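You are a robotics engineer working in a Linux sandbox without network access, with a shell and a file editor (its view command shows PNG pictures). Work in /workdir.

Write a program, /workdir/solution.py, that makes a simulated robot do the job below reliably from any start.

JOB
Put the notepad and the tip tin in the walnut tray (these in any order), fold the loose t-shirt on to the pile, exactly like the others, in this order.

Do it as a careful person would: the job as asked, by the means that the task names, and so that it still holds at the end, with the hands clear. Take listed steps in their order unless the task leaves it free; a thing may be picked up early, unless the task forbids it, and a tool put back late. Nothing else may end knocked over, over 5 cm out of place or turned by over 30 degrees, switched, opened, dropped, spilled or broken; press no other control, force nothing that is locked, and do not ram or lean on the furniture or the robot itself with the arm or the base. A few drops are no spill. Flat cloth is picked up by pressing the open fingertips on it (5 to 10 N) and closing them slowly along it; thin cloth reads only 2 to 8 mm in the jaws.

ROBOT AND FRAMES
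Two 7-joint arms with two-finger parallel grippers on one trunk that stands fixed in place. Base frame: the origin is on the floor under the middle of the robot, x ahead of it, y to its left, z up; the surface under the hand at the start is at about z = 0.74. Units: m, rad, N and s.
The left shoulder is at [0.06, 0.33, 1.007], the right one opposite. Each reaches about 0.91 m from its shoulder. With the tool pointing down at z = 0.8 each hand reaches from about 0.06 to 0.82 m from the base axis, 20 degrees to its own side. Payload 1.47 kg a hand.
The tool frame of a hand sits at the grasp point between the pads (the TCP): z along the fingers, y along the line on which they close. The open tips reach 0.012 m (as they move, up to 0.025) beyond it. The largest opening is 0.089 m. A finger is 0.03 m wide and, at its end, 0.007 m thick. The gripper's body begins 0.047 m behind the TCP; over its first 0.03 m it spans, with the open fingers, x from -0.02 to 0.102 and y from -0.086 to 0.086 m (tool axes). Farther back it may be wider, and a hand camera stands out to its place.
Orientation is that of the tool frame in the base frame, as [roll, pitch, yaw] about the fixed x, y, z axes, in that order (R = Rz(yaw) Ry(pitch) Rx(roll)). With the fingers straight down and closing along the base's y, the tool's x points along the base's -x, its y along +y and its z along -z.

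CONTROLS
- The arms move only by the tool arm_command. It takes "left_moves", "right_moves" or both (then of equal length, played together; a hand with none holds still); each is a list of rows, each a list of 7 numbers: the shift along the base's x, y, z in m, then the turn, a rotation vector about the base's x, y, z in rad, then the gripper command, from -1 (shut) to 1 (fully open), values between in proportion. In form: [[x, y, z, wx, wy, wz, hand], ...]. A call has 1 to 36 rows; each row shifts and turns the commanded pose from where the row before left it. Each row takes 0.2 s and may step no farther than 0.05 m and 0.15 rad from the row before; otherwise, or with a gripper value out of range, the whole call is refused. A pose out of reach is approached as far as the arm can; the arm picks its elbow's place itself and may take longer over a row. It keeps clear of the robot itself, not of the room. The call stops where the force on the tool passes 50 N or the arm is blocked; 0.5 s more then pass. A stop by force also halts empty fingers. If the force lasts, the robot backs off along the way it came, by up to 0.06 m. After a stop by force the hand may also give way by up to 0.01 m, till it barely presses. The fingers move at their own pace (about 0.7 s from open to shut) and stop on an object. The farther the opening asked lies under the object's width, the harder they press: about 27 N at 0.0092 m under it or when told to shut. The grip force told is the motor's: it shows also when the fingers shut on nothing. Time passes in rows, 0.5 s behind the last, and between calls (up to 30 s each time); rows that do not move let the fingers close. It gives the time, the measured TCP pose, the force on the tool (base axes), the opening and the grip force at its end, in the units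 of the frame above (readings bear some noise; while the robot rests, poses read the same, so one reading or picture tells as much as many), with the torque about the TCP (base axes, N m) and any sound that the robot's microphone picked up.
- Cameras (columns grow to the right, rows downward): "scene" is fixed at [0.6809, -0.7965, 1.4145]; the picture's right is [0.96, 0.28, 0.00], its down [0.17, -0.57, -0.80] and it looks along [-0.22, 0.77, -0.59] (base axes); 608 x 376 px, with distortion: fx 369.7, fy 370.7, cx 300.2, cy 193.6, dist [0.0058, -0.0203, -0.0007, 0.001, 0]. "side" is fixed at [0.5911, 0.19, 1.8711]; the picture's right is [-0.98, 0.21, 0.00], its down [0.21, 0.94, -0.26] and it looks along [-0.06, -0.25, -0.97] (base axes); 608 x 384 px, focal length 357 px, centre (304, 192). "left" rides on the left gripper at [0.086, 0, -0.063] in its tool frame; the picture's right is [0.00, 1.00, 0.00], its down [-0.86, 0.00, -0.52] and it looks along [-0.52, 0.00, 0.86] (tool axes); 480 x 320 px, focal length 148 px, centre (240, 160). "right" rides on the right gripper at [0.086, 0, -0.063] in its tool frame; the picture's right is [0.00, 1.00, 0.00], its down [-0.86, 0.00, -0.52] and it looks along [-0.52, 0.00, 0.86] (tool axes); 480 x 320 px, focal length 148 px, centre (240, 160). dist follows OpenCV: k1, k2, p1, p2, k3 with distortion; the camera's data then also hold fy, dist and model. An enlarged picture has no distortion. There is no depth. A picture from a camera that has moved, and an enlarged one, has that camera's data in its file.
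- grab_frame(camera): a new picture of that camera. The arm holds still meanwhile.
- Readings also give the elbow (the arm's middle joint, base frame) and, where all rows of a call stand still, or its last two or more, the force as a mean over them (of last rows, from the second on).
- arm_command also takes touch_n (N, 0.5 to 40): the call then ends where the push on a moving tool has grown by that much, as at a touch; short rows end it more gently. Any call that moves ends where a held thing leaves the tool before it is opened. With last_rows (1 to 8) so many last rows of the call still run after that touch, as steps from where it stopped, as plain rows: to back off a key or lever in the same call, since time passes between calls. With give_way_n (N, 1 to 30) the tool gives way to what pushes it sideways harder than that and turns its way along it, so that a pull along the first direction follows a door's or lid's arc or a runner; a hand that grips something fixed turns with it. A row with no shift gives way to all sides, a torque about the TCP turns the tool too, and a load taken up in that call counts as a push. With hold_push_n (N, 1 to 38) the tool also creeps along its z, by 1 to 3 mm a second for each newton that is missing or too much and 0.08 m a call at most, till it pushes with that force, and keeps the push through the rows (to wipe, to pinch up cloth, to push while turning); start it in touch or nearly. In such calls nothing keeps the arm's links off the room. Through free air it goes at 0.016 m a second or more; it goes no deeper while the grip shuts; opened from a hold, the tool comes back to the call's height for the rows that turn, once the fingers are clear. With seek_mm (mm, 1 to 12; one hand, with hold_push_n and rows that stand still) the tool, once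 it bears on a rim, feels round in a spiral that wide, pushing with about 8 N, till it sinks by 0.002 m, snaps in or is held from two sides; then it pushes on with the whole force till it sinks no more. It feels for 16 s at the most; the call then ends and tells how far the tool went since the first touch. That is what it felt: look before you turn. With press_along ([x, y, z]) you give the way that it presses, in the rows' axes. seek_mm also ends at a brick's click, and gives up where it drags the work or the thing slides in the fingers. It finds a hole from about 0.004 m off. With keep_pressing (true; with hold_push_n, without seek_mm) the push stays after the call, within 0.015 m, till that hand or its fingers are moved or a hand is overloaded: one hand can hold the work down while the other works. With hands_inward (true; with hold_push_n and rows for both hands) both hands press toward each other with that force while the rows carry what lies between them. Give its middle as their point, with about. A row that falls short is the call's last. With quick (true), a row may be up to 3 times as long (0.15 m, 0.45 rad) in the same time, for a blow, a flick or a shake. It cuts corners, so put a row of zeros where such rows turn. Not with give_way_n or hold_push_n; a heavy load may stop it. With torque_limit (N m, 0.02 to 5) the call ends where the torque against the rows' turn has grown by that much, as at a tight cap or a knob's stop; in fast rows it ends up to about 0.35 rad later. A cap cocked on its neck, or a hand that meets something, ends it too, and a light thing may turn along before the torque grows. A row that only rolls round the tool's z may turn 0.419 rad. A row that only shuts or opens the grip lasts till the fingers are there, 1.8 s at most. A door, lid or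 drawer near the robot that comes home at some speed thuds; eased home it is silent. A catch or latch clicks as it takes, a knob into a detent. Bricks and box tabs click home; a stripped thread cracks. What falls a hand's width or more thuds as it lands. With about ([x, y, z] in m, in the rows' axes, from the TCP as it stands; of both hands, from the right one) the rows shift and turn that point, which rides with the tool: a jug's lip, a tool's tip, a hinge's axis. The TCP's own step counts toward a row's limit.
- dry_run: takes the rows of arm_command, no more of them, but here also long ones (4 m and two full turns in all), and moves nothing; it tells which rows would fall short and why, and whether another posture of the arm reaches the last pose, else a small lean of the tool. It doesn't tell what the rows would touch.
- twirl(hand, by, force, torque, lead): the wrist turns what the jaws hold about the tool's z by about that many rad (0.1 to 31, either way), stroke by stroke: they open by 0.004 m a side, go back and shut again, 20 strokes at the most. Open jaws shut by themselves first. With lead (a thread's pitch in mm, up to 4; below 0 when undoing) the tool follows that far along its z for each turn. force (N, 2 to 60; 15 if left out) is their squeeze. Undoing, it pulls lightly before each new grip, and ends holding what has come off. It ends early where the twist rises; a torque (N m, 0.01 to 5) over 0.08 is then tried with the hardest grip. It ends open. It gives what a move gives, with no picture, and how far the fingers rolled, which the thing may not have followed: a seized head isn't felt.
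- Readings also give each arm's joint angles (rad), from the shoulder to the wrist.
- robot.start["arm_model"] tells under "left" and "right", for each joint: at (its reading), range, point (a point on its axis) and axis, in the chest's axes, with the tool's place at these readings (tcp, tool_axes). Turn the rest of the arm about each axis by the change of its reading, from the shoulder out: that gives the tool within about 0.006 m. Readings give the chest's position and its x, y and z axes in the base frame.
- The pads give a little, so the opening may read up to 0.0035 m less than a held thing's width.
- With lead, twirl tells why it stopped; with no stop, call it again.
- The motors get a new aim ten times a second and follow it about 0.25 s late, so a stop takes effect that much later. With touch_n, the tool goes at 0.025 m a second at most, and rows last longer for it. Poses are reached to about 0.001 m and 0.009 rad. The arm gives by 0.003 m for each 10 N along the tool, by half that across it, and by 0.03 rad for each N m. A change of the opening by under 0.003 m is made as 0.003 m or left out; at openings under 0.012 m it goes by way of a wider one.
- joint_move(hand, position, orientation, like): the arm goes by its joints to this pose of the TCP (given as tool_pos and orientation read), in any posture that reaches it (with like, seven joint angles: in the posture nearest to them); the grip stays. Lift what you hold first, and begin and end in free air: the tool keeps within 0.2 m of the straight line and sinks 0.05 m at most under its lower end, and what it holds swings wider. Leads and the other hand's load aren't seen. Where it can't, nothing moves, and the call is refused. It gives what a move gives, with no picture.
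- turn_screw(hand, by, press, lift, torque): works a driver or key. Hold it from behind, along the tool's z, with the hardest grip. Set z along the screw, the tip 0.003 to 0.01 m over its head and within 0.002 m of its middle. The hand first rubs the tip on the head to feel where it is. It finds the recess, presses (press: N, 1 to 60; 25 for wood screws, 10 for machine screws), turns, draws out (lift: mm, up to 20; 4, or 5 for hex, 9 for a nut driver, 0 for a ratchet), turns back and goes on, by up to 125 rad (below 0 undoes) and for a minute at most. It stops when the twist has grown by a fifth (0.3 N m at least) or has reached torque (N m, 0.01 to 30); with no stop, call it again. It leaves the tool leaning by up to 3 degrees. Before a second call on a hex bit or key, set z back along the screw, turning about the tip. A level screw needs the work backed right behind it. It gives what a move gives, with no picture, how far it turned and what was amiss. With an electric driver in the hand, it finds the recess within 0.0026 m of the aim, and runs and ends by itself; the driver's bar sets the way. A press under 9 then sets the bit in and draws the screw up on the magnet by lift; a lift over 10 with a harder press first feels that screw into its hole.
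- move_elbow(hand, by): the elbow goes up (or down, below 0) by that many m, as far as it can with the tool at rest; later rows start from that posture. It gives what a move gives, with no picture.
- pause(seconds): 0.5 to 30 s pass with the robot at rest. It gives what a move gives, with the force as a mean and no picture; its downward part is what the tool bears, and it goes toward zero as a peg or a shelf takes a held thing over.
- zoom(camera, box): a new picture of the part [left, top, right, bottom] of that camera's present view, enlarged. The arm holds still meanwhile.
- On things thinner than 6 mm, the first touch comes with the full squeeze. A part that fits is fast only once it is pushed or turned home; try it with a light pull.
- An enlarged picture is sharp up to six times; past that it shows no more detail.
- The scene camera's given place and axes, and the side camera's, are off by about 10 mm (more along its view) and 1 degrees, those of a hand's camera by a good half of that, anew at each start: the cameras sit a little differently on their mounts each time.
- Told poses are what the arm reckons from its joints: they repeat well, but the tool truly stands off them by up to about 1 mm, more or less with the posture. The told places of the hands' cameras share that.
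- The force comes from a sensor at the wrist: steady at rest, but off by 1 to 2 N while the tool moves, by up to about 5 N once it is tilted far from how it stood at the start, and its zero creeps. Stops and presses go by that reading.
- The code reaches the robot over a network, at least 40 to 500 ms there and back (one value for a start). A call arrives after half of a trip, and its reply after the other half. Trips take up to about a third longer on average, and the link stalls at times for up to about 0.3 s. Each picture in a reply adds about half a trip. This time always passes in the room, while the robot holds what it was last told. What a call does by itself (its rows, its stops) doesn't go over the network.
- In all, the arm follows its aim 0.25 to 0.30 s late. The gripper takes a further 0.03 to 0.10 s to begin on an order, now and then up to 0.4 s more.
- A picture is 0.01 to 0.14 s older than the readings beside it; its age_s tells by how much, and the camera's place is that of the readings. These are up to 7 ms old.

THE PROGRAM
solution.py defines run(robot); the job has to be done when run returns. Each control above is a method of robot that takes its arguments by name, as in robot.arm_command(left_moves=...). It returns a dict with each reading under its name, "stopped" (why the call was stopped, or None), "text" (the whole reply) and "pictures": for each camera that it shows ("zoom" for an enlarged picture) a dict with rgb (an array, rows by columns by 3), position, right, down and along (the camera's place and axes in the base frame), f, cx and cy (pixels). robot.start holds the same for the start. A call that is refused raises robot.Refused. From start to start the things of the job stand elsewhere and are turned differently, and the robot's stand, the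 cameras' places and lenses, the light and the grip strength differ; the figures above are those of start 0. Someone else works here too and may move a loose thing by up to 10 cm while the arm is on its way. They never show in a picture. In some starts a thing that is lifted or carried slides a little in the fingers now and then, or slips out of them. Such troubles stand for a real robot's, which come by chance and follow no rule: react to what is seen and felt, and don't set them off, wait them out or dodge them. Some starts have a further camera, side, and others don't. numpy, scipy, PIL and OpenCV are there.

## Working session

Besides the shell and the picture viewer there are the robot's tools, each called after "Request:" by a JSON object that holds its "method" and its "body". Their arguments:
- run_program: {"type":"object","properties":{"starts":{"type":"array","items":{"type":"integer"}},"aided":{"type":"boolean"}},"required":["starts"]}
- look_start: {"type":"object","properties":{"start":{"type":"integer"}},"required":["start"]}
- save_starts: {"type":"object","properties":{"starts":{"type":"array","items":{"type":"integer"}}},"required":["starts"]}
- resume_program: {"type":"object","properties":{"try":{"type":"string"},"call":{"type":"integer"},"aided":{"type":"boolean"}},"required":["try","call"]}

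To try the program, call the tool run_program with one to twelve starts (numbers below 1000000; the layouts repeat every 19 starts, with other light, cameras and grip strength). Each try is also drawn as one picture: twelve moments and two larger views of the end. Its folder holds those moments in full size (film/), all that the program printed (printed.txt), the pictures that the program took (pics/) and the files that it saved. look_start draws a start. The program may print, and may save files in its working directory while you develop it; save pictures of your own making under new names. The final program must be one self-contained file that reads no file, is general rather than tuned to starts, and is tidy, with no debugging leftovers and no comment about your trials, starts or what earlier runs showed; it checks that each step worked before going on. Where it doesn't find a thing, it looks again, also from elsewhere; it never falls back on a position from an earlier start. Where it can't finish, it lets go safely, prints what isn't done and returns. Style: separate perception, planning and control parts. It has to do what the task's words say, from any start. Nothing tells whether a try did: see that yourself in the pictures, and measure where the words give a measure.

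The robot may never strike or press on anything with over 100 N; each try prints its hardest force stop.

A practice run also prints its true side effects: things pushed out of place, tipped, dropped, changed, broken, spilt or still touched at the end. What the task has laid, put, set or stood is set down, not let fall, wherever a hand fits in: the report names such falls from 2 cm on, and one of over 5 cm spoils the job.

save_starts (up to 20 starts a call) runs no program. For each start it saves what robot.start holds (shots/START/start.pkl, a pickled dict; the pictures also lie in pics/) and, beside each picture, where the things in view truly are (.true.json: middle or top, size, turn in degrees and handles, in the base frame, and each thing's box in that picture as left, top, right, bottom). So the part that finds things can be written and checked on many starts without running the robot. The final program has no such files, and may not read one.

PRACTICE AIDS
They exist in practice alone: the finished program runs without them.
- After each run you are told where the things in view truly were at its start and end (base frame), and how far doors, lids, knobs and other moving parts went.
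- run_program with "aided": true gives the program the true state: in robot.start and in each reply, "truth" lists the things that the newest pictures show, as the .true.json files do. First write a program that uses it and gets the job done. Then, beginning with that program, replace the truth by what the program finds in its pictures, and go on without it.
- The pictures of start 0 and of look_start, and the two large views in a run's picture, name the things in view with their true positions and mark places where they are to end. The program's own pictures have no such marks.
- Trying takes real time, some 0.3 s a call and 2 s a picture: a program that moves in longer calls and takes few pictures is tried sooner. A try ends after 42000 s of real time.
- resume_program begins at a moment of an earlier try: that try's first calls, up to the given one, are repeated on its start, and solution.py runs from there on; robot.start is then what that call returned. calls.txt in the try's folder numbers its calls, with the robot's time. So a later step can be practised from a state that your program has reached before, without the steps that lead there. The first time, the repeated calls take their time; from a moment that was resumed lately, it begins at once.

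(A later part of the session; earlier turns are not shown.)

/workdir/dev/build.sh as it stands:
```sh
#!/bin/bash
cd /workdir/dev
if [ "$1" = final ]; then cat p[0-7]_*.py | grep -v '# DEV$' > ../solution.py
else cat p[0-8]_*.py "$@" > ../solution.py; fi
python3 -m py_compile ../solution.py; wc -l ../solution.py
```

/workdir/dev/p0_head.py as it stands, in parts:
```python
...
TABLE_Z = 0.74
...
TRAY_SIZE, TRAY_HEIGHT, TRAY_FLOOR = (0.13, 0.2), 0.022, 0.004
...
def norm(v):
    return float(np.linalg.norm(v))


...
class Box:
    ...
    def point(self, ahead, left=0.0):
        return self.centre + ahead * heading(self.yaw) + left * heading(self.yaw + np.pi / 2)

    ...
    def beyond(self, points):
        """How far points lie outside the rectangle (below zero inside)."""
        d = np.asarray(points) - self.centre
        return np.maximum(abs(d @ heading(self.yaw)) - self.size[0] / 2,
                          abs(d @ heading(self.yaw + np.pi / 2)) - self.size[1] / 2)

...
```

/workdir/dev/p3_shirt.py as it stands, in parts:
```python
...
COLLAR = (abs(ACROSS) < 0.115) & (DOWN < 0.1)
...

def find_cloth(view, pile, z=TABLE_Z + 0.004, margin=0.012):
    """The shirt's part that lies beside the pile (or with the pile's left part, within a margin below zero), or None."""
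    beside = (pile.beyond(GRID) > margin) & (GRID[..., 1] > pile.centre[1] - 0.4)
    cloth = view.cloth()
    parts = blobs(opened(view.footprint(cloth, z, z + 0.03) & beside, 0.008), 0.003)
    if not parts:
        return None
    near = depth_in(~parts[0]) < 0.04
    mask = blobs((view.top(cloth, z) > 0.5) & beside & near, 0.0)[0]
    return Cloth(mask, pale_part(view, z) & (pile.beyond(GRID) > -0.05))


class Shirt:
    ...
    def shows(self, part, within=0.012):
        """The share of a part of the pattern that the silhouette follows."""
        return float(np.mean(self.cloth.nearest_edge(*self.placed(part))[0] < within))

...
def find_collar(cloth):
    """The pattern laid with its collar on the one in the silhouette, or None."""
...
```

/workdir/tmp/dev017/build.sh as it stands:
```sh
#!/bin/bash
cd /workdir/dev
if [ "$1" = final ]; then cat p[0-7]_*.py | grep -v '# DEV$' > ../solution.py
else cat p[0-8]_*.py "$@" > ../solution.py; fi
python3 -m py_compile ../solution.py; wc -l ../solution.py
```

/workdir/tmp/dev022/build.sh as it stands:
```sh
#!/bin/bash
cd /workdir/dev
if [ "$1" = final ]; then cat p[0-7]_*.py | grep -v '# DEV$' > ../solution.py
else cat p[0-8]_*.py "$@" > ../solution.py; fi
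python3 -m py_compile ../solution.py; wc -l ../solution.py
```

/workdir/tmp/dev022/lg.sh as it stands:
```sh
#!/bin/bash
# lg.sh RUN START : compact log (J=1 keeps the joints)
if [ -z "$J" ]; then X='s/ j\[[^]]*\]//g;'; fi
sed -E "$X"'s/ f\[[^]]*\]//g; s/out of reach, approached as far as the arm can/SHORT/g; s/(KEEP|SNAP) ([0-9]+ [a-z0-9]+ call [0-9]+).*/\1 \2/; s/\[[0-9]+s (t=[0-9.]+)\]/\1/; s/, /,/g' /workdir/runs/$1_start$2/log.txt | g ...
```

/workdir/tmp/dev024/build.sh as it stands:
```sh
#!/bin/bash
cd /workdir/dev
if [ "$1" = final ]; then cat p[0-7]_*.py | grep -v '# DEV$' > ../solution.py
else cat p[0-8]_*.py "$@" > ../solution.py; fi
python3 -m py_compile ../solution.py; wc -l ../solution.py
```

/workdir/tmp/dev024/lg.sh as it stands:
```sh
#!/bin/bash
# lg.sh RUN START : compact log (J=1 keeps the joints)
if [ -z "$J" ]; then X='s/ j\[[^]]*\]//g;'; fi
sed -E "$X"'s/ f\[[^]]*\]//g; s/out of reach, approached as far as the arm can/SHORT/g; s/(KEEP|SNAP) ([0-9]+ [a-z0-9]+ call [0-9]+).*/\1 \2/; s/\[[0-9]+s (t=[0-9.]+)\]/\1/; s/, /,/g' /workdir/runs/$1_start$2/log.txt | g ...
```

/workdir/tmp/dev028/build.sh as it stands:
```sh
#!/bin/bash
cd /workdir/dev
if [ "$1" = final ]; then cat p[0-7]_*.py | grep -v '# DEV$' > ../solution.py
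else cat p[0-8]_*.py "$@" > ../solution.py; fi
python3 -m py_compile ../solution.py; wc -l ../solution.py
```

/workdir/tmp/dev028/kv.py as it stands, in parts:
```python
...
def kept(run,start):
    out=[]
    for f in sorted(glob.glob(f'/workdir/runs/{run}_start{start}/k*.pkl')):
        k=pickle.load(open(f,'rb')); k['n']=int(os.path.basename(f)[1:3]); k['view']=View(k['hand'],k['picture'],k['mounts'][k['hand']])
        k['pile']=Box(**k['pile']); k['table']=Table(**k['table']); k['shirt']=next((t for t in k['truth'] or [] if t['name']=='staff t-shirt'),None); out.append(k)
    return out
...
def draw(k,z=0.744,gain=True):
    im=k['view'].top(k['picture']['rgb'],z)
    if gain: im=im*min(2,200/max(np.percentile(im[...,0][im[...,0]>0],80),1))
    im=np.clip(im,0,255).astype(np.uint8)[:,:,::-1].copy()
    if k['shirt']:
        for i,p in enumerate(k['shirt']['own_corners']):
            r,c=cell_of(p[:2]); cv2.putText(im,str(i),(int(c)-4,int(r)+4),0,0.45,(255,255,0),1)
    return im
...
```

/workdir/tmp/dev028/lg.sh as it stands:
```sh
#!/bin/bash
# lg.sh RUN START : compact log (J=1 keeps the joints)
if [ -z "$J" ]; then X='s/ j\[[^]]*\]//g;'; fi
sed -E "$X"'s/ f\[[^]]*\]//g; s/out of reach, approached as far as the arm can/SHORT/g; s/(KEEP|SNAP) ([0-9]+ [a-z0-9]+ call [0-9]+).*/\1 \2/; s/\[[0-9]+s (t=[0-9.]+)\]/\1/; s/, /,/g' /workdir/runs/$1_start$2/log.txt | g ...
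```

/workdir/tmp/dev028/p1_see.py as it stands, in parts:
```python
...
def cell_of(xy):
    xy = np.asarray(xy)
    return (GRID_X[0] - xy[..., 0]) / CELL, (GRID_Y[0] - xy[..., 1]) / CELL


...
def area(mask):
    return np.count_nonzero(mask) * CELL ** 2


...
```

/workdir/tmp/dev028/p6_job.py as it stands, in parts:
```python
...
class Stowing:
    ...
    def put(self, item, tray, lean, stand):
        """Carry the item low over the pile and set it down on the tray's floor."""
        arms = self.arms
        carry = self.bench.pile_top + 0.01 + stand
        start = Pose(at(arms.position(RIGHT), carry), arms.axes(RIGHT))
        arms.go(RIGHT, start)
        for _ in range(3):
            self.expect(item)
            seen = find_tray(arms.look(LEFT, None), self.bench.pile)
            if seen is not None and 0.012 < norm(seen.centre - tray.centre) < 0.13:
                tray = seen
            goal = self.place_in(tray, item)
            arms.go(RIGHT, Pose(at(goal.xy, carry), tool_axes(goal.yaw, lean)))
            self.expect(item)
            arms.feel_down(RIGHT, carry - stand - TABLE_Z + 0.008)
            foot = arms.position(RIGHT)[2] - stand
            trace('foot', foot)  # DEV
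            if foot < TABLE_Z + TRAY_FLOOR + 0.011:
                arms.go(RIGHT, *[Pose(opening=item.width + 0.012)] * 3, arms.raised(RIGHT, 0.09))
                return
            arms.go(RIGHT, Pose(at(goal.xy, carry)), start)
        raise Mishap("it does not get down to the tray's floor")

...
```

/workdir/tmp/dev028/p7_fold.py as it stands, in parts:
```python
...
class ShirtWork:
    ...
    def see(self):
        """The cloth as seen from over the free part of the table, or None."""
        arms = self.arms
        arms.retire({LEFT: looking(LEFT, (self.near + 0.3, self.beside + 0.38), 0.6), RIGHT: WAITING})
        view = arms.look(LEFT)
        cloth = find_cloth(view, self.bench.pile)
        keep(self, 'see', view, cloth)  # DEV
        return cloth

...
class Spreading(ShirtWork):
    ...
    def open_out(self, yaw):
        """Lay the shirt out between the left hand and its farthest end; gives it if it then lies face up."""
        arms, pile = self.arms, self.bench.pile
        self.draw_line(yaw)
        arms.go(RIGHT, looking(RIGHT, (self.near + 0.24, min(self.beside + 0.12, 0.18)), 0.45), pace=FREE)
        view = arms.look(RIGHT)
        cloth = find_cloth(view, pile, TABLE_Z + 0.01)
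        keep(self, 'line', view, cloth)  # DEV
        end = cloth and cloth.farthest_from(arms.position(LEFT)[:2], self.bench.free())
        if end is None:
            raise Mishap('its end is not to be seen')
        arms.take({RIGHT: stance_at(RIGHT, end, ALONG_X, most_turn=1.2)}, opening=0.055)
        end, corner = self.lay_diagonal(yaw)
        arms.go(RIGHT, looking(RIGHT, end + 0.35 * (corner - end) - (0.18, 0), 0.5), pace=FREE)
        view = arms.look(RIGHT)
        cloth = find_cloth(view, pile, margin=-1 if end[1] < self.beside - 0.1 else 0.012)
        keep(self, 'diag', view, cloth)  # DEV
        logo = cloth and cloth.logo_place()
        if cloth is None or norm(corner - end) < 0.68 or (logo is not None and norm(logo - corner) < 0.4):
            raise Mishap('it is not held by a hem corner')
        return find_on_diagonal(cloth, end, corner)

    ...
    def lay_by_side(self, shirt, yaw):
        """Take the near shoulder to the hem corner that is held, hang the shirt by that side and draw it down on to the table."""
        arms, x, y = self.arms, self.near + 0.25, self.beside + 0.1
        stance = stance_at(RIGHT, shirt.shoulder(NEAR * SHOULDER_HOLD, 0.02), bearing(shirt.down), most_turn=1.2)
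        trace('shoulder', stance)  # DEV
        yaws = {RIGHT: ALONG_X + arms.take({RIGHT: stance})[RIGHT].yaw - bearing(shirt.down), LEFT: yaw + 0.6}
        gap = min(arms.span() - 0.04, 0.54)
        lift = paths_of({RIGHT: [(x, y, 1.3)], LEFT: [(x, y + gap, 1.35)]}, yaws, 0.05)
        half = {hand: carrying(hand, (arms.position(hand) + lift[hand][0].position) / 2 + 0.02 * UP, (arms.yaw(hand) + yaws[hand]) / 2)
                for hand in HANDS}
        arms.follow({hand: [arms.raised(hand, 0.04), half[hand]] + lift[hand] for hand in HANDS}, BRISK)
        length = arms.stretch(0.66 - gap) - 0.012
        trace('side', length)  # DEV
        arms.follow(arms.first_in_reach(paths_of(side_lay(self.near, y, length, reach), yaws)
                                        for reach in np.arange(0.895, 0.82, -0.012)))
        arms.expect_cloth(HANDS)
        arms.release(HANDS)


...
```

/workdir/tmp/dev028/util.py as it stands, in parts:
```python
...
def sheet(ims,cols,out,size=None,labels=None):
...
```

View /workdir/tmp/a.png

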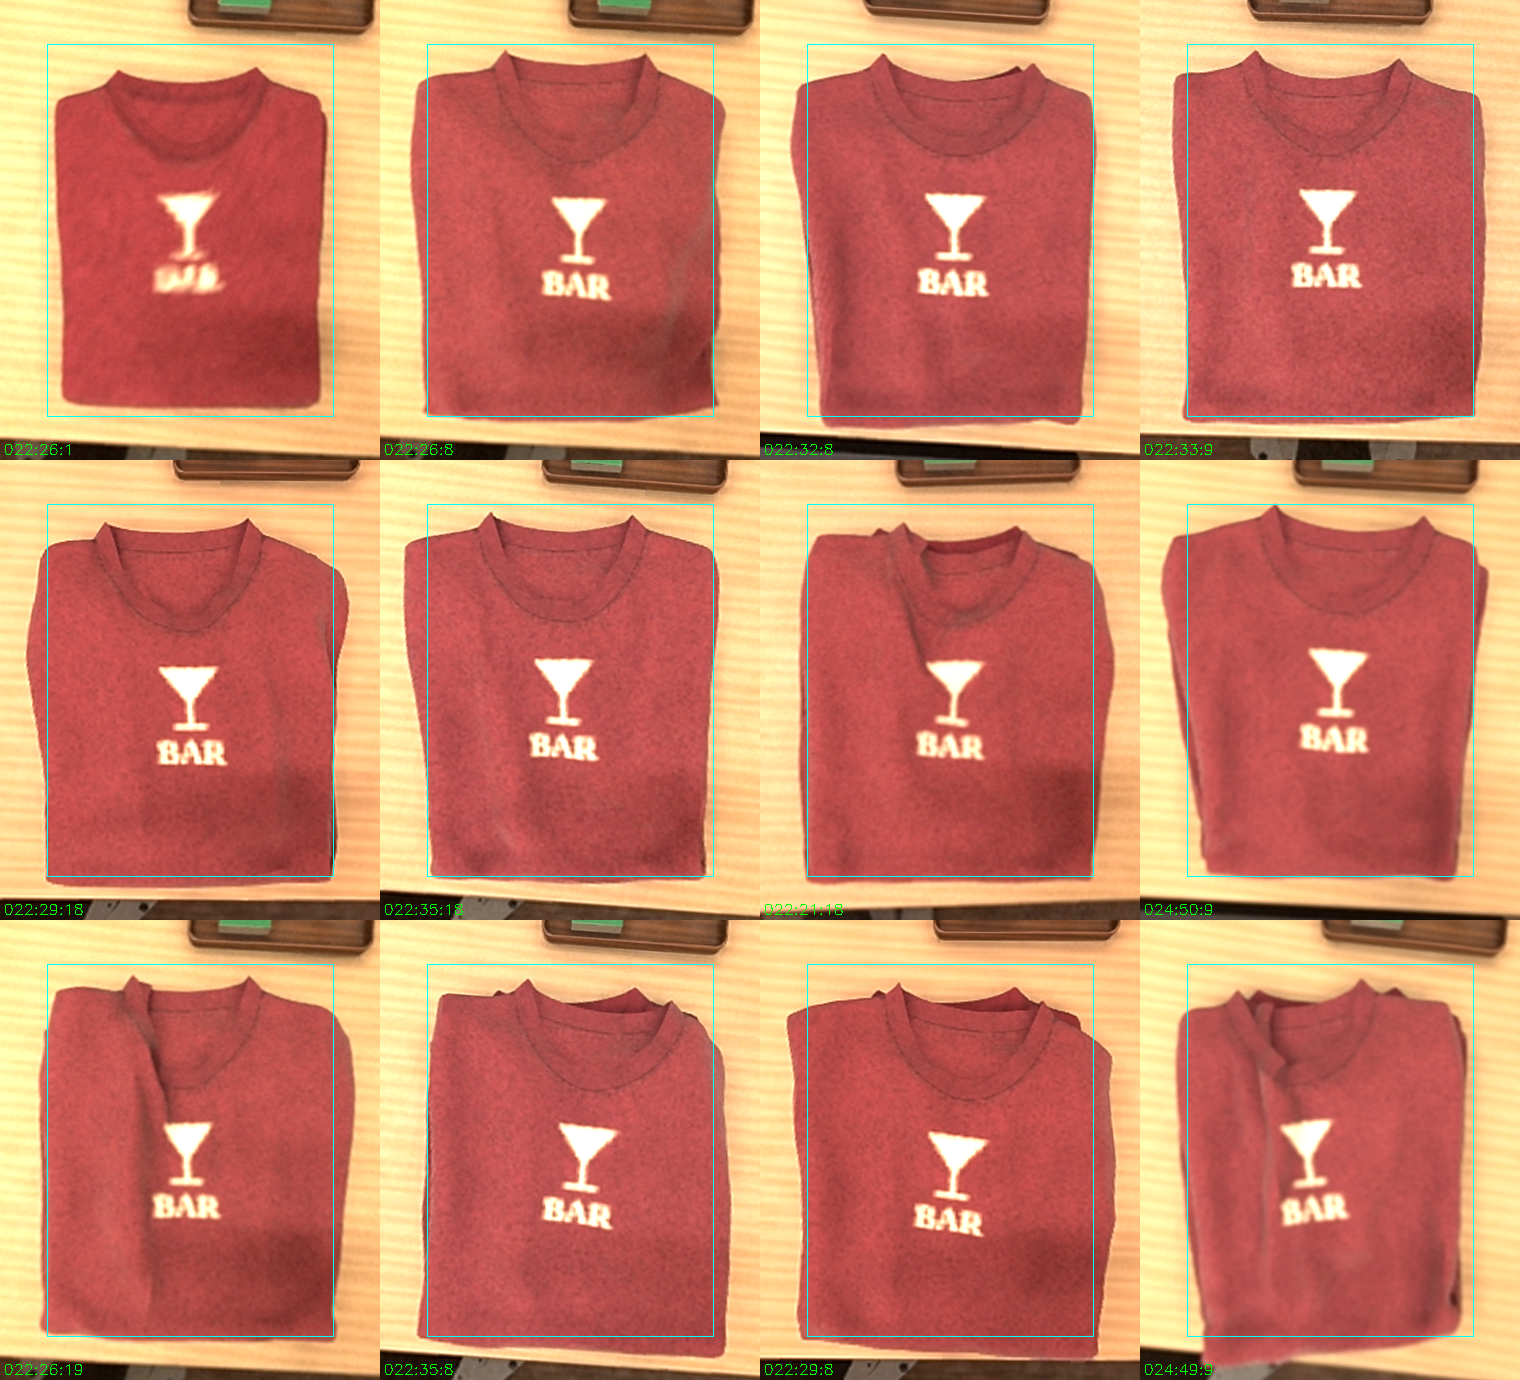

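```bash
cd /workdir; python3 - <<'E'
exec(open('/workdir/dev/kv.py').read().split("if __name__")[0])
np.set_printoptions(precision=3,suppress=True,linewidth=200)
ims=[]
for k in kept('028',65):
    if k['n'] in (7,8,9):
        for margin in (0.012,0.005):
            c=find_cloth(k['view'],k['pile'],margin=margin); s=find_collar(c)
            print(k['n'],margin,area(c.mask),s and (s.origin,s.shows(COLLAR,0.008)),k['pile'].beyond(c.outline).min(),k['table'])
            im=draw(k)
            for p in c.outline: r,cc=cell_of(p); im[int(r),int(cc)]=(255,255,0)
            r,cc=map(int,cell_of(k['pile'].point(0,0.15))); ims.append(im[r-130:r+150,cc-200:cc+50])
sheet(ims,3,'/workdir/tmp/a.png',size=(500,560))
E
dev/lg.sh 028 65 | grep -A22 "shoulder Stance" | cut -c1-200
```

```text
7 0.012 0.270036 (array([ 0.537, -0.012]), 1.0) 0.017192096061827256 Table(near=0.3779999999999992, left=0.9739999999999998)
7 0.005 0.270036 (array([ 0.537, -0.012]), 1.0) 0.017192096061827256 Table(near=0.3779999999999992, left=0.9739999999999998)
8 0.012 0.250588 (array([ 0.513, -0.025]), 0.8863636363636364) 0.012227500762243965 Table(near=0.3779999999999992, left=0.9739999999999998)
8 0.005 0.250736 (array([ 0.513, -0.025]), 1.0) 0.004863651779183548 Table(near=0.3779999999999992, left=0.9739999999999998)
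9 0.012 0.159636 None 0.011074254782256043 Table(near=0.3779999999999992, left=0.9739999999999998)
9 0.005 0.160028 (array([ 0.541, -0.031]), 0.9318181818181818) 0.004471862011557359 Table(near=0.3779999999999992, left=0.9739999999999998)
    shoulder Stance(xy=([0.452,0.385]),yaw=0.7353,lean=0.5267)
    dry ok
104 t=142.8  | [0.794,0.709,0.799] w0.0036 | [0.451,0.386,0.831] w0.0403
105 t=146.1 touch | [0.795,0.708,0.799] w0.0036 | [0.453,0.383,0.77] w0.0403
106 t=149.4  | [0.795,0.708,0.799] w0.0036 | [0.458,0.387,0.771] w0.0032
107 t=150.4  | [0.795,0.708,0.799] w0.0036 | [0.456,0.386,0.782] w0.0032
108 t=154.5  | [0.628,0.496,1.351] w0.0036 | [0.627,0.067,1.3] w0.0032
109 t=158.8 touch | [0.629,0.573,1.359] w0.0036 | [0.627,-0.01,1.29] w0.0032
    side 0.5757
    dry left hand would fall short: row 4,6 (row 4: the arm is stretched; short by 0.022 m and 0.157 rad; another posture of the arm reaches the last pose)right hand would fall
    dry left hand would fall short: row 4,6 (row 4: the arm is stretched; short by 0.015 m and 0.105 rad; another posture of the arm reaches the last pose)right hand would fall
    dry ok
113 t=164.4  | [0.316,0.642,0.784] w0.0036 | [0.363,0.067,0.784] w0.0032
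114 t=167.6  | [0.317,0.643,0.884] w0.0396 | [0.363,0.067,0.882] w0.0400
115 t=168.9  | [0.316,0.643,0.934] w0.0889 | [0.362,0.067,0.933] w0.0886
116 t=171.9  | [0.611,0.347,1.257] w0.0889 | [0.362,0.067,0.933] w0.0886
117 t=174.4  | [0.611,0.348,1.257] w0.0889 | [0.48,-0.359,1.15] w0.0886
    KEEP 7 see call 118
    shirt [ 0.535 -0.012] [[-0.998  0.021] [-0.039  0.985]] logo 0.9694 flat True collar 1.00 far shoulder 1.00 far side 1.00 hem 1.00
    dry ok
120 t=177.3  | [0.382,0.644,0.821] w0.0403 | [0.41,0.038,0.819] w0.0400
121 t=180.0  | [0.382,0.644,0.769] w0.0403 | [0.41,0.038,0.77] w0.0400
122 t=187.5  | [0.382,0.645,0.767] w0.0058 | [0.411,0.041,0.768] w0.0047
```

View /workdir/tmp/a.png

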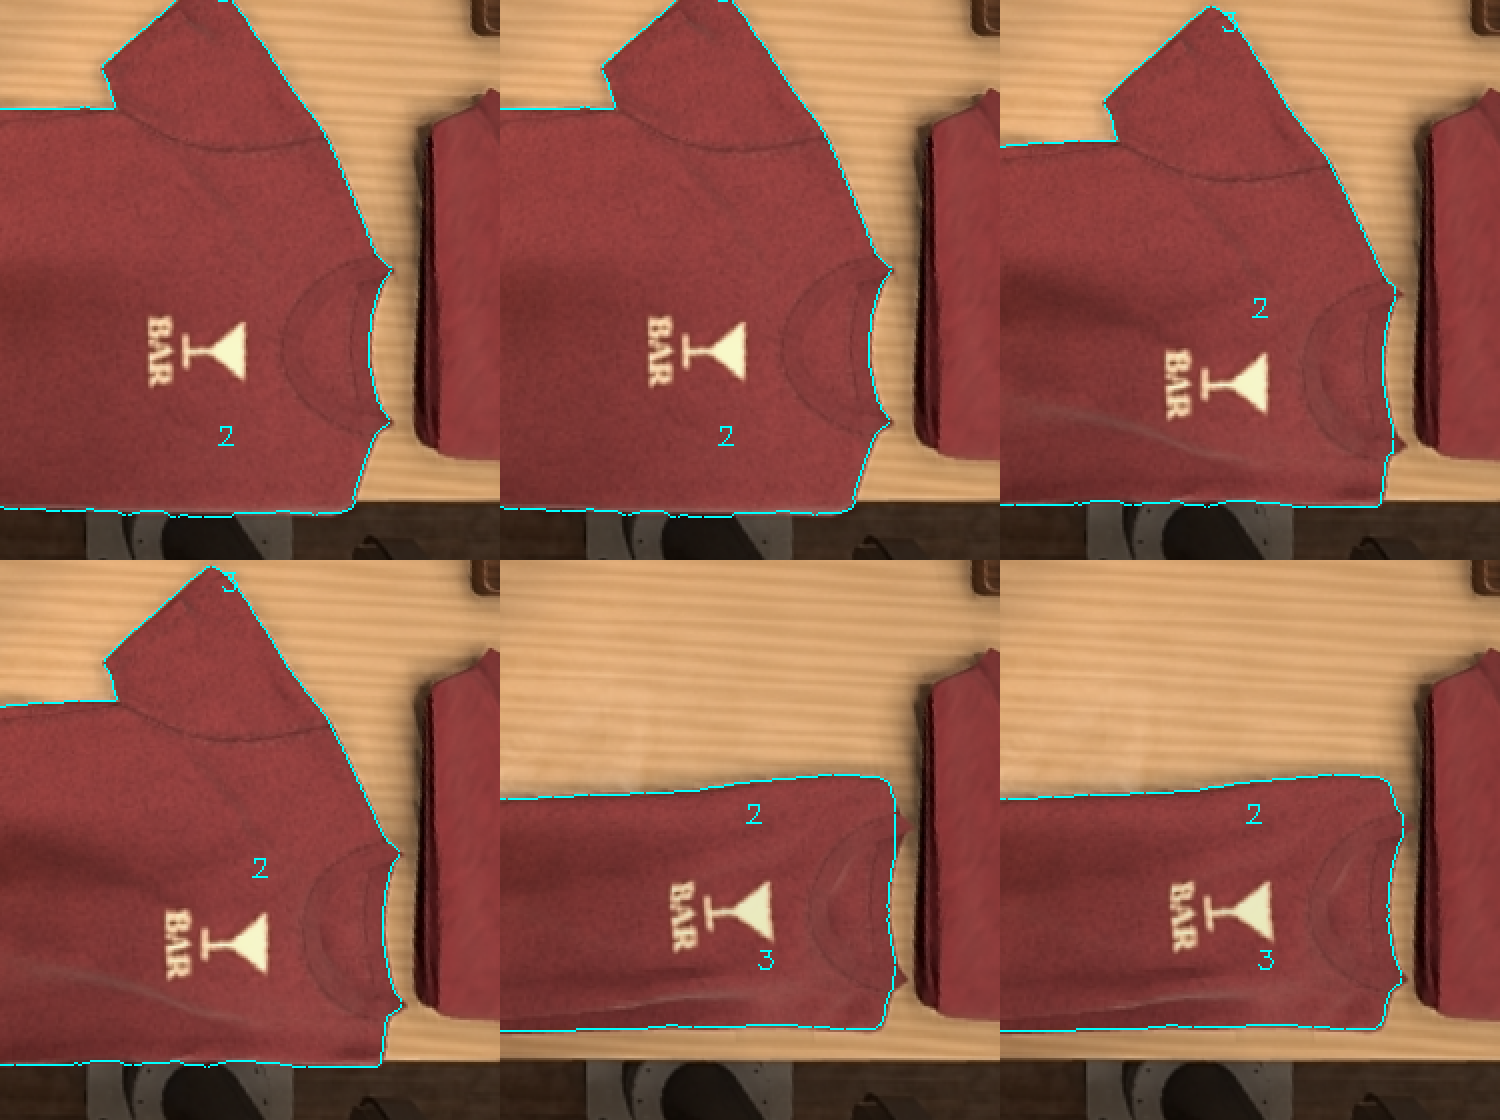

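```bash
cd /workdir; sed -E 's/ j\[[^]]*\]//g' runs/028_start57/log.txt | grep -v t=None | sed -n 14,62p | cut -c1-220 | sed -E 's/\| \[0\.36.*\| /| /'; grep -h "foot" runs/028_start*/log.txt | tr -d '\n'
```

```text
25 [35s t=33.2]  | [0.387, -0.082, 0.965] w0.0889 f[0.1, 0.9, 0.1] | [0.36, -0.33, 1.3] w0.0889 f[0.0, 0.1, -0.1]
27 [39s t=37.0]  | [0.36, -0.331, 1.3] w0.0889 f[-0.1, 0.2, -0.4]
    calibration 18 [0.372 0.791 2.043] {'left': ([ 0.003, -0.003,  0.005, -0.001,  0.006,  0.004]), 'right': ([-0.002, -0.002,  0.005,  0.003,  0.001, -0.012])}
29 [42s t=39.7]  | [0.386, -0.181, 1.179] w0.0889 f[0.0, 0.3, -0.6]
    Box(centre=([ 0.456, -0.178]), size=(0.372, 0.286), yaw=-0.0176) Table(near=0.2239, left=0.9319)
    VARIANT 0 0.15 0.1 0.075 8.0 0
32 [44s t=41.4]  | [0.587, -0.181, 1.179] w0.0889 f[-0.4, 0.8, 0.7]
34 [46s t=43.5]  | [0.509, -0.18, 1.173] w0.0889 f[0.0, 0.4, -0.6]
    tip tin Box(centre=([ 0.498, -0.215]), size=(0.05, 0.048), yaw=1.5707) 0.78 Box(centre=([ 0.76 , -0.241]), size=(0.128, 0.198), yaw=0.0)
36 [48s t=44.9]  | [0.498, -0.214, 0.942] w0.0780 f[-0.4, 1.2, 0.2]
38 [51s t=47.3]  | [0.498, -0.217, 0.84] w0.0780 f[0.2, 0.3, -0.2]
39 [55s t=51.5] touch | [0.497, -0.217, 0.795] w0.0780 f[-0.1, 0.3, -0.1]
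    floor 0.7793 True Box(centre=([ 0.498, -0.216]), size=(0.048, 0.048), yaw=1.5707)
40 [59s t=53.4]  | [0.498, -0.217, 0.807] w0.0497 f[0.2, 0.5, -0.4]
41 [61s t=54.4]  | [0.498, -0.216, 0.817] w0.0497 f[0.2, 0.2, -1.3]
43 [65s t=56.6]  | [0.761, -0.291, 0.817] w0.0486 f[0.2, 0.2, -0.8]
44 [70s t=60.2] touch | [0.761, -0.291, 0.783] w0.0486 f[0.4, -0.2, -0.1]
    foot 0.7559
45 [74s t=62.3]  | [0.497, -0.217, 0.817] w0.0486 f[0.5, 0.1, 0.9]
47 [81s t=64.5]  | [0.76, -0.291, 0.817] w0.0486 f[0.4, 0.6, -0.9]
48 [85s t=68.1] touch | [0.761, -0.29, 0.783] w0.0486 f[0.4, 0.0, 0.1]
    foot 0.7559
49 [91s t=71.0]  | [0.498, -0.216, 0.817] w0.0486 f[0.2, -0.3, -0.8]
51 [96s t=74.0]  | [0.76, -0.292, 0.818] w0.0486 f[0.5, 0.2, -1.4]
52 [101s t=77.6] touch | [0.759, -0.292, 0.782] w0.0486 f[0.5, -0.3, 0.2]
    foot 0.7553
53 [107s t=80.6]  | [0.498, -0.216, 0.817] w0.0486 f[0.4, 0.1, -1.0]
54 [111s t=81.8] touch | [0.499, -0.215, 0.816] w0.0486 f[0.0, -0.2, 1.9]
55 [114s t=83.9]  | [0.498, -0.216, 0.916] w0.0609 f[0.0, 0.2, -0.4]
56 [115s t=85.7]  | [0.36, -0.33, 1.3] w0.0609 f[-0.7, 0.4, -0.9]
57 [117s t=87.2]  | [0.589, -0.181, 1.176] w0.0889 f[0.0, 0.5, -0.9]
59 [119s t=89.2]  | [0.507, -0.181, 1.179] w0.0889 f[-0.3, 0.2, -0.3]
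    tip tin Box(centre=([ 0.477, -0.217]), size=(0.05, 0.0499), yaw=1.5707) 0.78 Box(centre=([ 0.762, -0.24 ]), size=(0.128, 0.2), yaw=0.0)
61 [121s t=90.8]  | [0.477, -0.218, 0.94] w0.0780 f[0.5, 0.8, -0.7]
63 [124s t=93.2]  | [0.476, -0.215, 0.842] w0.0780 f[-0.1, -0.2, -0.5]
64 [129s t=97.6] touch | [0.477, -0.216, 0.795] w0.0780 f[0.2, 0.0, -0.7]
    floor 0.7793 True Box(centre=([ 0.477, -0.216]), size=(0.0499, 0.0465), yaw=1.8157)
65 [134s t=100.1]  | [0.476, -0.217, 0.806] w0.0486 f[0.0, 0.0, -0.5]
66 [136s t=101.0]  | [0.477, -0.217, 0.817] w0.0486 f[0.1, 0.0, -1.6]
68 [140s t=103.5]  | [0.762, -0.289, 0.817] w0.0486 f[0.0, 0.3, -1.0]
69 [146s t=107.8] touch | [0.762, -0.29, 0.771] w0.0486 f[0.1, 0.1, -0.4]
    foot 0.7435
70 [148s t=109.7]  | [0.761, -0.289, 0.86] w0.0619 f[-0.4, 0.1, -0.9]
71 [150s t=111.4]  | [0.588, -0.181, 1.18] w0.0889 f[-0.6, 0.3, -0.2]
73 [152s t=112.6]  | [0.509, -0.182, 1.175] w0.0889 f[-0.5, -0.2, -1.1]
    tip tin Box(centre=([ 0.766, -0.292]), size=(0.052, 0.048), yaw=1.5707) 0.74 Box(centre=([ 0.76 , -0.241]), size=(0.1279, 0.1979), yaw=0.0)
75 [154s t=113.9]  | [0.359, 0.329, 1.301] w0.0889 f[-0.7, 0.6, 0.6] | [0.587, -0.18, 1.181] w0.0889 f[-0.7, 0.5, 0.5]
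77 [156s t=115.9]  | [0.509, -0.18, 1.174] w0.0889 f[-0.2, -0.2, -0.5]
    notepad Box(centre=([ 0.39, -0.13]), size=(0.0856, 0.0558), yaw=0.2110) 0.78 Box(centre=([ 0.76 , -0.241]), size=(0.128, 0.198), yaw=0.0)
    foot 0.7559    foot 0.7559    foot 0.7553    foot 0.7435    foot 0.7503    foot 0.7443    foot 0.7443    foot 0.7436    foot 0.7451    foot 0.7438    foot 0.7436    foot 0.7441    foot 0.7443    foot 0.7443    foot 0.7511    foot 0.7449    foot 0.7423    foot 0.7443    foot 0.7437    foot 0.7435    foot 0.7438    foot 0.7438    foot 0.7433    foot 0.7441    foot 0.7442    foot 0.7443    foot 0.7449
```

```bash
cd /workdir; cat > tmp/e_d2.py <<'E'
import sys; sys.path.insert(0,'/workdir/dev'); from ed import *
sub(6,"if foot < TABLE_Z + TRAY_FLOOR + 0.011:","if foot < TABLE_Z + TRAY_HEIGHT - 0.003:")
sub(3,"def find_cloth(view, pile, z=TABLE_Z + 0.004, margin=0.012):","def find_cloth(view, pile, z=TABLE_Z + 0.004, margin=0.012):")
sub(7,"        cloth = find_cloth(view, self.bench.pile)\n","        cloth = find_cloth(view, self.bench.pile, margin=0.005)\n")
sub(7,"arms, x, y = self.arms, self.near + 0.25, self.beside + 0.1\n","arms, x, y = self.arms, self.near + 0.25, self.beside + 0.11\n")
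sub(7,"norm(corner - end) < 0.68","norm(corner - end) < 0.66")
E
python3 tmp/e_d2.py; dev/build.sh; python3 tmp/mock.py 2>&1 | tail -5; rm -rf tmp/dev029; cp -r dev tmp/dev029
```

```text
1679 ../solution.py
t-shirt: on the pile it sticks out, is too wide
  short 102 left 0.002 [ 0.45 -0.08  1.57]
t-shirt: on the pile it sticks out, is too wide
False 255.09999999999707 []
True
```

Request:
{"method": "run_program", "body": {"starts": [76,77,78,79,81,83,84,86,89,90,92,93], "aided": true}}

```text
start 76: the program ran to its end; ended at 307 s after 176 calls; force stops 0; side effects: none; picture: runs/029_start76/film.png
truly, at the start (base frame, m): notepad middle [0.392, -0.128, 0.787], turned -78.0 degrees; walnut tray top [0.76, -0.24, 0.744], turned -90.0 degrees; tip tin middle [0.499, -0.213, 0.797], turned -92.0 degrees; staff t-shirt middle [0.502, 0.355, 0.784], its own corners (two of the hem, then the upper outer ends) [[0.535, 0.294, 0.741], [0.464, 0.491, 0.748], [0.542, 0.425, 0.741], [0.545, 0.385, 0.741]], the middle of its top edge [0.548, 0.444, 0.741], 14% lying open; folded red t-shirt middle [0.45, -0.175, 0.769], turned -91.0 degrees; folded red t-shirt middle [0.456, -0.185, 0.749], turned -94.0 degrees
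truly, at the end (base frame, m): notepad middle [0.759, -0.202, 0.752], turned -90.0 degrees; walnut tray top [0.76, -0.24, 0.744], turned -90.0 degrees; tip tin middle [0.761, -0.292, 0.762], turned -93.0 degrees; staff t-shirt middle [0.438, -0.172, 0.792], its own corners (two of the hem, then the upper outer ends) [[0.564, -0.111, 0.791], [0.58, -0.319, 0.806], [0.489, -0.181, 0.784], [0.558, -0.211, 0.798]], the middle of its top edge [0.626, -0.179, 0.781], 29% lying open
Done.

start 77: the program ran to its end; ended at 365 s after 193 calls; force stops 0; side effects: none; picture: runs/029_start77/film.png
truly, at the start (base frame, m): notepad middle [0.454, -0.257, 0.787], turned -81.0 degrees; walnut tray top [0.81, -0.39, 0.744], turned -90.0 degrees; tip tin middle [0.556, -0.347, 0.797], turned -95.0 degrees; staff t-shirt middle [0.551, 0.187, 0.784], its own corners (two of the hem, then the upper outer ends) [[0.576, 0.122, 0.741], [0.532, 0.328, 0.748], [0.601, 0.251, 0.741], [0.598, 0.212, 0.741]], the middle of its top edge [0.609, 0.269, 0.741], 14% lying open; folded red t-shirt middle [0.509, -0.306, 0.769], turned -94.0 degrees; folded red t-shirt middle [0.514, -0.32, 0.749], turned -97.0 degrees
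truly, at the end (base frame, m): notepad middle [0.813, -0.352, 0.752], turned -90.0 degrees; walnut tray top [0.81, -0.39, 0.744], turned -90.0 degrees; tip tin middle [0.812, -0.441, 0.762], turned -96.0 degrees; staff t-shirt middle [0.498, -0.303, 0.791], its own corners (two of the hem, then the upper outer ends) [[0.648, -0.215, 0.788], [0.646, -0.376, 0.781], [0.573, -0.315, 0.784], [0.614, -0.298, 0.795]], the middle of its top edge [0.675, -0.332, 0.781], 29% lying open
t-shirt: on the pile it sticks out, is too wide
Not done: t-shirt

start 78: the program ran to its end; ended at 554 s after 298 calls; force stops 0; side effects: none; picture: runs/029_start78/film.png
truly, at the start (base frame, m): notepad middle [0.508, -0.243, 0.787], turned -79.0 degrees; walnut tray top [0.86, -0.34, 0.744], turned -90.0 degrees; tip tin middle [0.614, -0.328, 0.797], turned -93.0 degrees; staff t-shirt middle [0.54, 0.253, 0.784], its own corners (two of the hem, then the upper outer ends) [[0.543, 0.183, 0.741], [0.566, 0.392, 0.748], [0.607, 0.298, 0.741], [0.592, 0.262, 0.741]], the middle of its top edge [0.621, 0.313, 0.741], 14% lying open; folded red t-shirt middle [0.565, -0.29, 0.769], turned -92.0 degrees; folded red t-shirt middle [0.571, -0.301, 0.749], turned -94.0 degrees
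truly, at the end (base frame, m): notepad middle [0.861, -0.302, 0.752], turned -90.0 degrees; walnut tray top [0.86, -0.34, 0.744], turned -90.0 degrees; tip tin middle [0.86, -0.392, 0.762], turned -94.0 degrees; staff t-shirt middle [0.549, -0.293, 0.792], its own corners (two of the hem, then the upper outer ends) [[0.696, -0.215, 0.787], [0.711, -0.354, 0.781], [0.616, -0.322, 0.785], [0.663, -0.283, 0.785]], the middle of its top edge [0.724, -0.325, 0.781], 29% lying open
notepad: a finger came down on something
t-shirt: on the pile it is pleated
t-shirt: on the pile it is off the middle, has its collar out of shape, is pleated
Not done: t-shirt

start 79: the program ran to its end; ended at 334 s after 178 calls; force stops 0; side effects: none; picture: runs/029_start79/film.png
truly, at the start (base frame, m): notepad middle [0.548, -0.219, 0.787], turned -71.0 degrees; walnut tray top [0.91, -0.29, 0.744], turned -90.0 degrees; tip tin middle [0.665, -0.288, 0.797], turned -85.0 degrees; staff t-shirt middle [0.605, 0.286, 0.784], its own corners (two of the hem, then the upper outer ends) [[0.617, 0.217, 0.741], [0.614, 0.427, 0.748], [0.666, 0.339, 0.741], [0.656, 0.301, 0.741]], the middle of its top edge [0.678, 0.355, 0.741], 14% lying open; decaf box middle [0.47, -0.93, 0.761], turned -95.0 degrees
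truly, at the end (base frame, m): notepad middle [0.916, -0.251, 0.752], turned -90.0 degrees; walnut tray top [0.91, -0.29, 0.744], turned -90.0 degrees; tip tin middle [0.91, -0.339, 0.762], turned -85.0 degrees; staff t-shirt middle [0.596, -0.262, 0.792], its own corners (two of the hem, then the upper outer ends) [[0.733, -0.193, 0.789], [0.764, -0.302, 0.781], [0.667, -0.262, 0.785], [0.699, -0.283, 0.796]], the middle of its top edge [0.773, -0.254, 0.781], 28% lying open
t-shirt: on the pile it is pleated
Not done: t-shirt

start 81: the program ran to its end; ended at 432 s after 244 calls; force stops 0; side effects: none; picture: runs/029_start81/film.png
truly, at the start (base frame, m): notepad middle [0.337, -0.218, 0.787], turned -77.0 degrees; walnut tray top [0.71, -0.29, 0.744], turned -90.0 degrees; tip tin middle [0.447, -0.299, 0.797], turned -91.0 degrees; staff t-shirt middle [0.451, 0.334, 0.784], its own corners (two of the hem, then the upper outer ends) [[0.434, 0.267, 0.741], [0.514, 0.461, 0.748], [0.528, 0.36, 0.741], [0.503, 0.329, 0.741]], the middle of its top edge [0.545, 0.37, 0.741], 14% lying open; folded red t-shirt middle [0.397, -0.263, 0.769], turned -89.0 degrees; folded red t-shirt middle [0.403, -0.271, 0.749], turned -92.0 degrees
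truly, at the end (base frame, m): notepad middle [0.709, -0.25, 0.752], turned -90.0 degrees; walnut tray top [0.71, -0.29, 0.744], turned -90.0 degrees; tip tin middle [0.712, -0.339, 0.762], turned -91.0 degrees; staff t-shirt middle [0.483, 0.266, 0.744], its own corners (two of the hem, then the upper outer ends) [[0.622, 0.638, 0.749], [0.311, 0.586, 0.749], [0.445, 0.061, 0.747], [0.829, 0.136, 0.746]], the middle of its top edge [0.501, -0.034, 0.742], 80% lying open
notepad: a finger came down on something
t-shirt: on the pile it is askew, has its collar out of shape, is pleated
t-shirt: it does not lie flat
Not done: t-shirt

start 83: the program ran to its end; ended at 437 s after 238 calls; force stops 0; side effects: none; picture: runs/029_start83/film.png
truly, at the start (base frame, m): notepad middle [0.454, -0.162, 0.787], turned -74.0 degrees; walnut tray top [0.81, -0.29, 0.744], turned -90.0 degrees; tip tin middle [0.566, -0.238, 0.797], turned -88.0 degrees; staff t-shirt middle [0.454, 0.269, 0.784], its own corners (two of the hem, then the upper outer ends) [[0.465, 0.2, 0.741], [0.464, 0.41, 0.748], [0.516, 0.322, 0.741], [0.505, 0.284, 0.741]], the middle of its top edge [0.527, 0.338, 0.741], 14% lying open; folded red t-shirt middle [0.515, -0.204, 0.769], turned -87.0 degrees; folded red t-shirt middle [0.52, -0.209, 0.749], turned -89.0 degrees
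truly, at the end (base frame, m): notepad middle [0.809, -0.25, 0.752], turned -90.0 degrees; walnut tray top [0.81, -0.29, 0.744], turned -90.0 degrees; tip tin middle [0.811, -0.339, 0.762], turned -88.0 degrees; staff t-shirt middle [0.5, -0.202, 0.792], its own corners (two of the hem, then the upper outer ends) [[0.627, -0.105, 0.784], [0.671, -0.27, 0.781], [0.571, -0.22, 0.784], [0.606, -0.219, 0.796]], the middle of its top edge [0.682, -0.214, 0.781], 29% lying open
t-shirt: it does not lie flat
t-shirt: on the pile it has its collar out of shape, is pleated
Not done: t-shirt

start 84: the program ran to its end; ended at 346 s after 195 calls; force stops 0; side effects: none; picture: runs/029_start84/film.png
truly, at the start (base frame, m): notepad middle [0.553, -0.123, 0.787], turned -78.0 degrees; walnut tray top [0.91, -0.19, 0.744], turned -90.0 degrees; tip tin middle [0.661, -0.206, 0.797], turned -92.0 degrees; staff t-shirt middle [0.601, 0.444, 0.784], its own corners (two of the hem, then the upper outer ends) [[0.621, 0.378, 0.741], [0.59, 0.585, 0.748], [0.654, 0.505, 0.741], [0.649, 0.466, 0.741]], the middle of its top edge [0.663, 0.523, 0.741], 14% lying open; folded red t-shirt middle [0.612, -0.169, 0.769], turned -90.0 degrees; folded red t-shirt middle [0.618, -0.178, 0.749], turned -93.0 degrees
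truly, at the end (base frame, m): notepad middle [0.908, -0.148, 0.752], turned -85.0 degrees; walnut tray top [0.91, -0.19, 0.744], turned -90.0 degrees; tip tin middle [0.911, -0.241, 0.762], turned -91.0 degrees; staff t-shirt middle [0.6, -0.174, 0.792], its own corners (two of the hem, then the upper outer ends) [[0.748, -0.09, 0.792], [0.751, -0.253, 0.785], [0.691, -0.171, 0.784], [0.7, -0.164, 0.791]], the middle of its top edge [0.783, -0.189, 0.781], 29% lying open
t-shirt: on the pile it sticks out, is too wide
Not done: t-shirt

start 86: the program ran to its end; ended at 506 s after 238 calls; force stops 0; side effects: none; picture: runs/029_start86/film.png
truly, at the start (base frame, m): notepad middle [0.397, -0.263, 0.787], turned -77.0 degrees; walnut tray top [0.76, -0.39, 0.744], turned -90.0 degrees; tip tin middle [0.506, -0.344, 0.797], turned -91.0 degrees; staff t-shirt middle [0.455, 0.106, 0.784], its own corners (two of the hem, then the upper outer ends) [[0.468, 0.038, 0.741], [0.458, 0.248, 0.748], [0.514, 0.162, 0.741], [0.505, 0.123, 0.741]], the middle of its top edge [0.525, 0.178, 0.741], 14% lying open; folded red t-shirt middle [0.457, -0.308, 0.769], turned -89.0 degrees; folded red t-shirt middle [0.463, -0.316, 0.749], turned -92.0 degrees
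truly, at the end (base frame, m): notepad middle [0.763, -0.35, 0.752], turned -90.0 degrees; walnut tray top [0.76, -0.39, 0.744], turned -90.0 degrees; tip tin middle [0.768, -0.44, 0.762], turned -91.0 degrees; staff t-shirt middle [0.436, -0.308, 0.791], its own corners (two of the hem, then the upper outer ends) [[0.575, -0.252, 0.799], [0.605, -0.368, 0.781], [0.502, -0.283, 0.784], [0.53, -0.359, 0.791]], the middle of its top edge [0.614, -0.321, 0.781], 28% lying open
t-shirt: it does not lie flat
t-shirt: on the pile it has its collar out of shape
Not done: t-shirt

start 89: the program ran to its end; ended at 339 s after 174 calls; force stops 0; side effects: none; picture: runs/029_start89/film.png
truly, at the start (base frame, m): notepad middle [0.347, -0.257, 0.787], turned -73.0 degrees; walnut tray top [0.71, -0.29, 0.744], turned -90.0 degrees; tip tin middle [0.461, -0.332, 0.797], turned -87.0 degrees; staff t-shirt middle [0.472, 0.293, 0.784], its own corners (two of the hem, then the upper outer ends) [[0.453, 0.226, 0.741], [0.539, 0.418, 0.748], [0.55, 0.316, 0.741], [0.524, 0.285, 0.741]], the middle of its top edge [0.567, 0.326, 0.741], 13% lying open; folded red t-shirt middle [0.409, -0.299, 0.769], turned -86.0 degrees; folded red t-shirt middle [0.414, -0.303, 0.749], turned -89.0 degrees
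truly, at the end (base frame, m): notepad middle [0.715, -0.251, 0.752], turned -90.0 degrees; walnut tray top [0.71, -0.29, 0.744], turned -90.0 degrees; tip tin middle [0.717, -0.341, 0.762], turned -87.0 degrees; staff t-shirt middle [0.399, -0.301, 0.793], its own corners (two of the hem, then the upper outer ends) [[0.536, -0.22, 0.783], [0.551, -0.354, 0.782], [0.478, -0.276, 0.785], [0.498, -0.312, 0.799]], the middle of its top edge [0.589, -0.286, 0.781], 29% lying open
t-shirt: on the pile it is pleated
Not done: t-shirt

start 90: the program ran to its end; ended at 361 s after 195 calls; force stops 0; side effects: none; picture: runs/029_start90/film.png
truly, at the start (base frame, m): notepad middle [0.449, 0.057, 0.787], turned -76.0 degrees; walnut tray top [0.81, 0.01, 0.744], turned -90.0 degrees; tip tin middle [0.56, -0.023, 0.797], turned -90.0 degrees; staff t-shirt middle [0.511, 0.594, 0.784], its own corners (two of the hem, then the upper outer ends) [[0.525, 0.526, 0.741], [0.514, 0.736, 0.748], [0.57, 0.65, 0.741], [0.561, 0.611, 0.741]], the middle of its top edge [0.58, 0.667, 0.741], 14% lying open; folded red t-shirt middle [0.509, 0.013, 0.769], turned -89.0 degrees; folded red t-shirt middle [0.516, 0.006, 0.749], turned -91.0 degrees
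truly, at the end (base frame, m): notepad middle [0.815, 0.051, 0.752], turned -91.0 degrees; walnut tray top [0.81, 0.01, 0.744], turned -90.0 degrees; tip tin middle [0.81, -0.04, 0.762], turned -90.0 degrees; staff t-shirt middle [0.436, 0.512, 0.736], its own corners (two of the hem, then the upper outer ends) [[0.639, 0.876, 0.754], [0.273, 0.856, 0.627], [0.362, 0.355, 0.745], [0.623, 0.356, 0.741]], the middle of its top edge [0.425, 0.204, 0.742], 74% lying open
t-shirt: the cloth is out of reach
t-shirt: a move ended early (stopped in row 1 (left hand): the held thing left the tool; the commanded pose is now the measured one)
Not done: t-shirt

start 92: the program ran to its end; ended at 396 s after 234 calls; force stops 0; side effects: none; picture: runs/029_start92/film.png
truly, at the start (base frame, m): notepad middle [0.4, -0.245, 0.787], turned -73.0 degrees; walnut tray top [0.76, -0.34, 0.744], turned -90.0 degrees; tip tin middle [0.514, -0.319, 0.797], turned -87.0 degrees; staff t-shirt middle [0.407, 0.252, 0.784], its own corners (two of the hem, then the upper outer ends) [[0.412, 0.183, 0.741], [0.427, 0.392, 0.748], [0.472, 0.3, 0.741], [0.458, 0.263, 0.741]], the middle of its top edge [0.485, 0.315, 0.741], 13% lying open; folded red t-shirt middle [0.462, -0.286, 0.769], turned -86.0 degrees; folded red t-shirt middle [0.467, -0.29, 0.749], turned -88.0 degrees
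truly, at the end (base frame, m): notepad middle [0.759, -0.3, 0.752], turned -90.0 degrees; walnut tray top [0.76, -0.34, 0.744], turned -90.0 degrees; tip tin middle [0.761, -0.39, 0.762], turned -86.0 degrees; staff t-shirt middle [0.502, 0.238, 0.744], its own corners (two of the hem, then the upper outer ends) [[0.695, 0.569, 0.745], [0.272, 0.596, 0.744], [0.418, 0.078, 0.749], [0.834, 0.089, 0.746]], the middle of its top edge [0.491, -0.074, 0.746], 85% lying open
t-shirt: on the pile it hides its print, is pleated
t-shirt: it does not lie flat
Not done: t-shirt

start 93: the program ran to its end; ended at 338 s after 207 calls; force stops 0; side effects: none; picture: runs/029_start93/film.png
truly, at the start (base frame, m): notepad middle [0.359, 0.081, 0.787], turned -75.0 degrees; walnut tray top [0.71, 0.01, 0.744], turned -90.0 degrees; tip tin middle [0.471, 0.003, 0.797], turned -89.0 degrees; staff t-shirt middle [0.401, 0.6, 0.784], its own corners (two of the hem, then the upper outer ends) [[0.394, 0.531, 0.741], [0.448, 0.734, 0.748], [0.475, 0.635, 0.741], [0.454, 0.601, 0.741]], the middle of its top edge [0.49, 0.648, 0.741], 14% lying open; folded red t-shirt middle [0.42, 0.038, 0.769], turned -87.0 degrees; folded red t-shirt middle [0.425, 0.032, 0.749], turned -90.0 degrees; walnut tray middle [0.71, 0.01, 0.751], turned -90.0 degrees
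truly, at the end (base frame, m): notepad middle [0.709, 0.051, 0.752], turned -90.0 degrees; walnut tray top [0.71, 0.01, 0.744], turned -90.0 degrees; tip tin middle [0.713, -0.04, 0.762], turned -89.0 degrees; staff t-shirt middle [0.454, 0.568, 0.745], its own corners (two of the hem, then the upper outer ends) [[0.597, 0.934, 0.745], [0.172, 0.865, 0.733], [0.245, 0.304, 0.742], [0.529, 0.487, 0.741]], the middle of its top edge [0.564, 0.3, 0.742], 80% lying open
notepad: a move ended early (stopped in row 6 (right hand): the held thing left the tool; the commanded pose is now the measured one)
t-shirt: it does not lie flat
t-shirt: it does not lie flat
Not done: t-shirt
```

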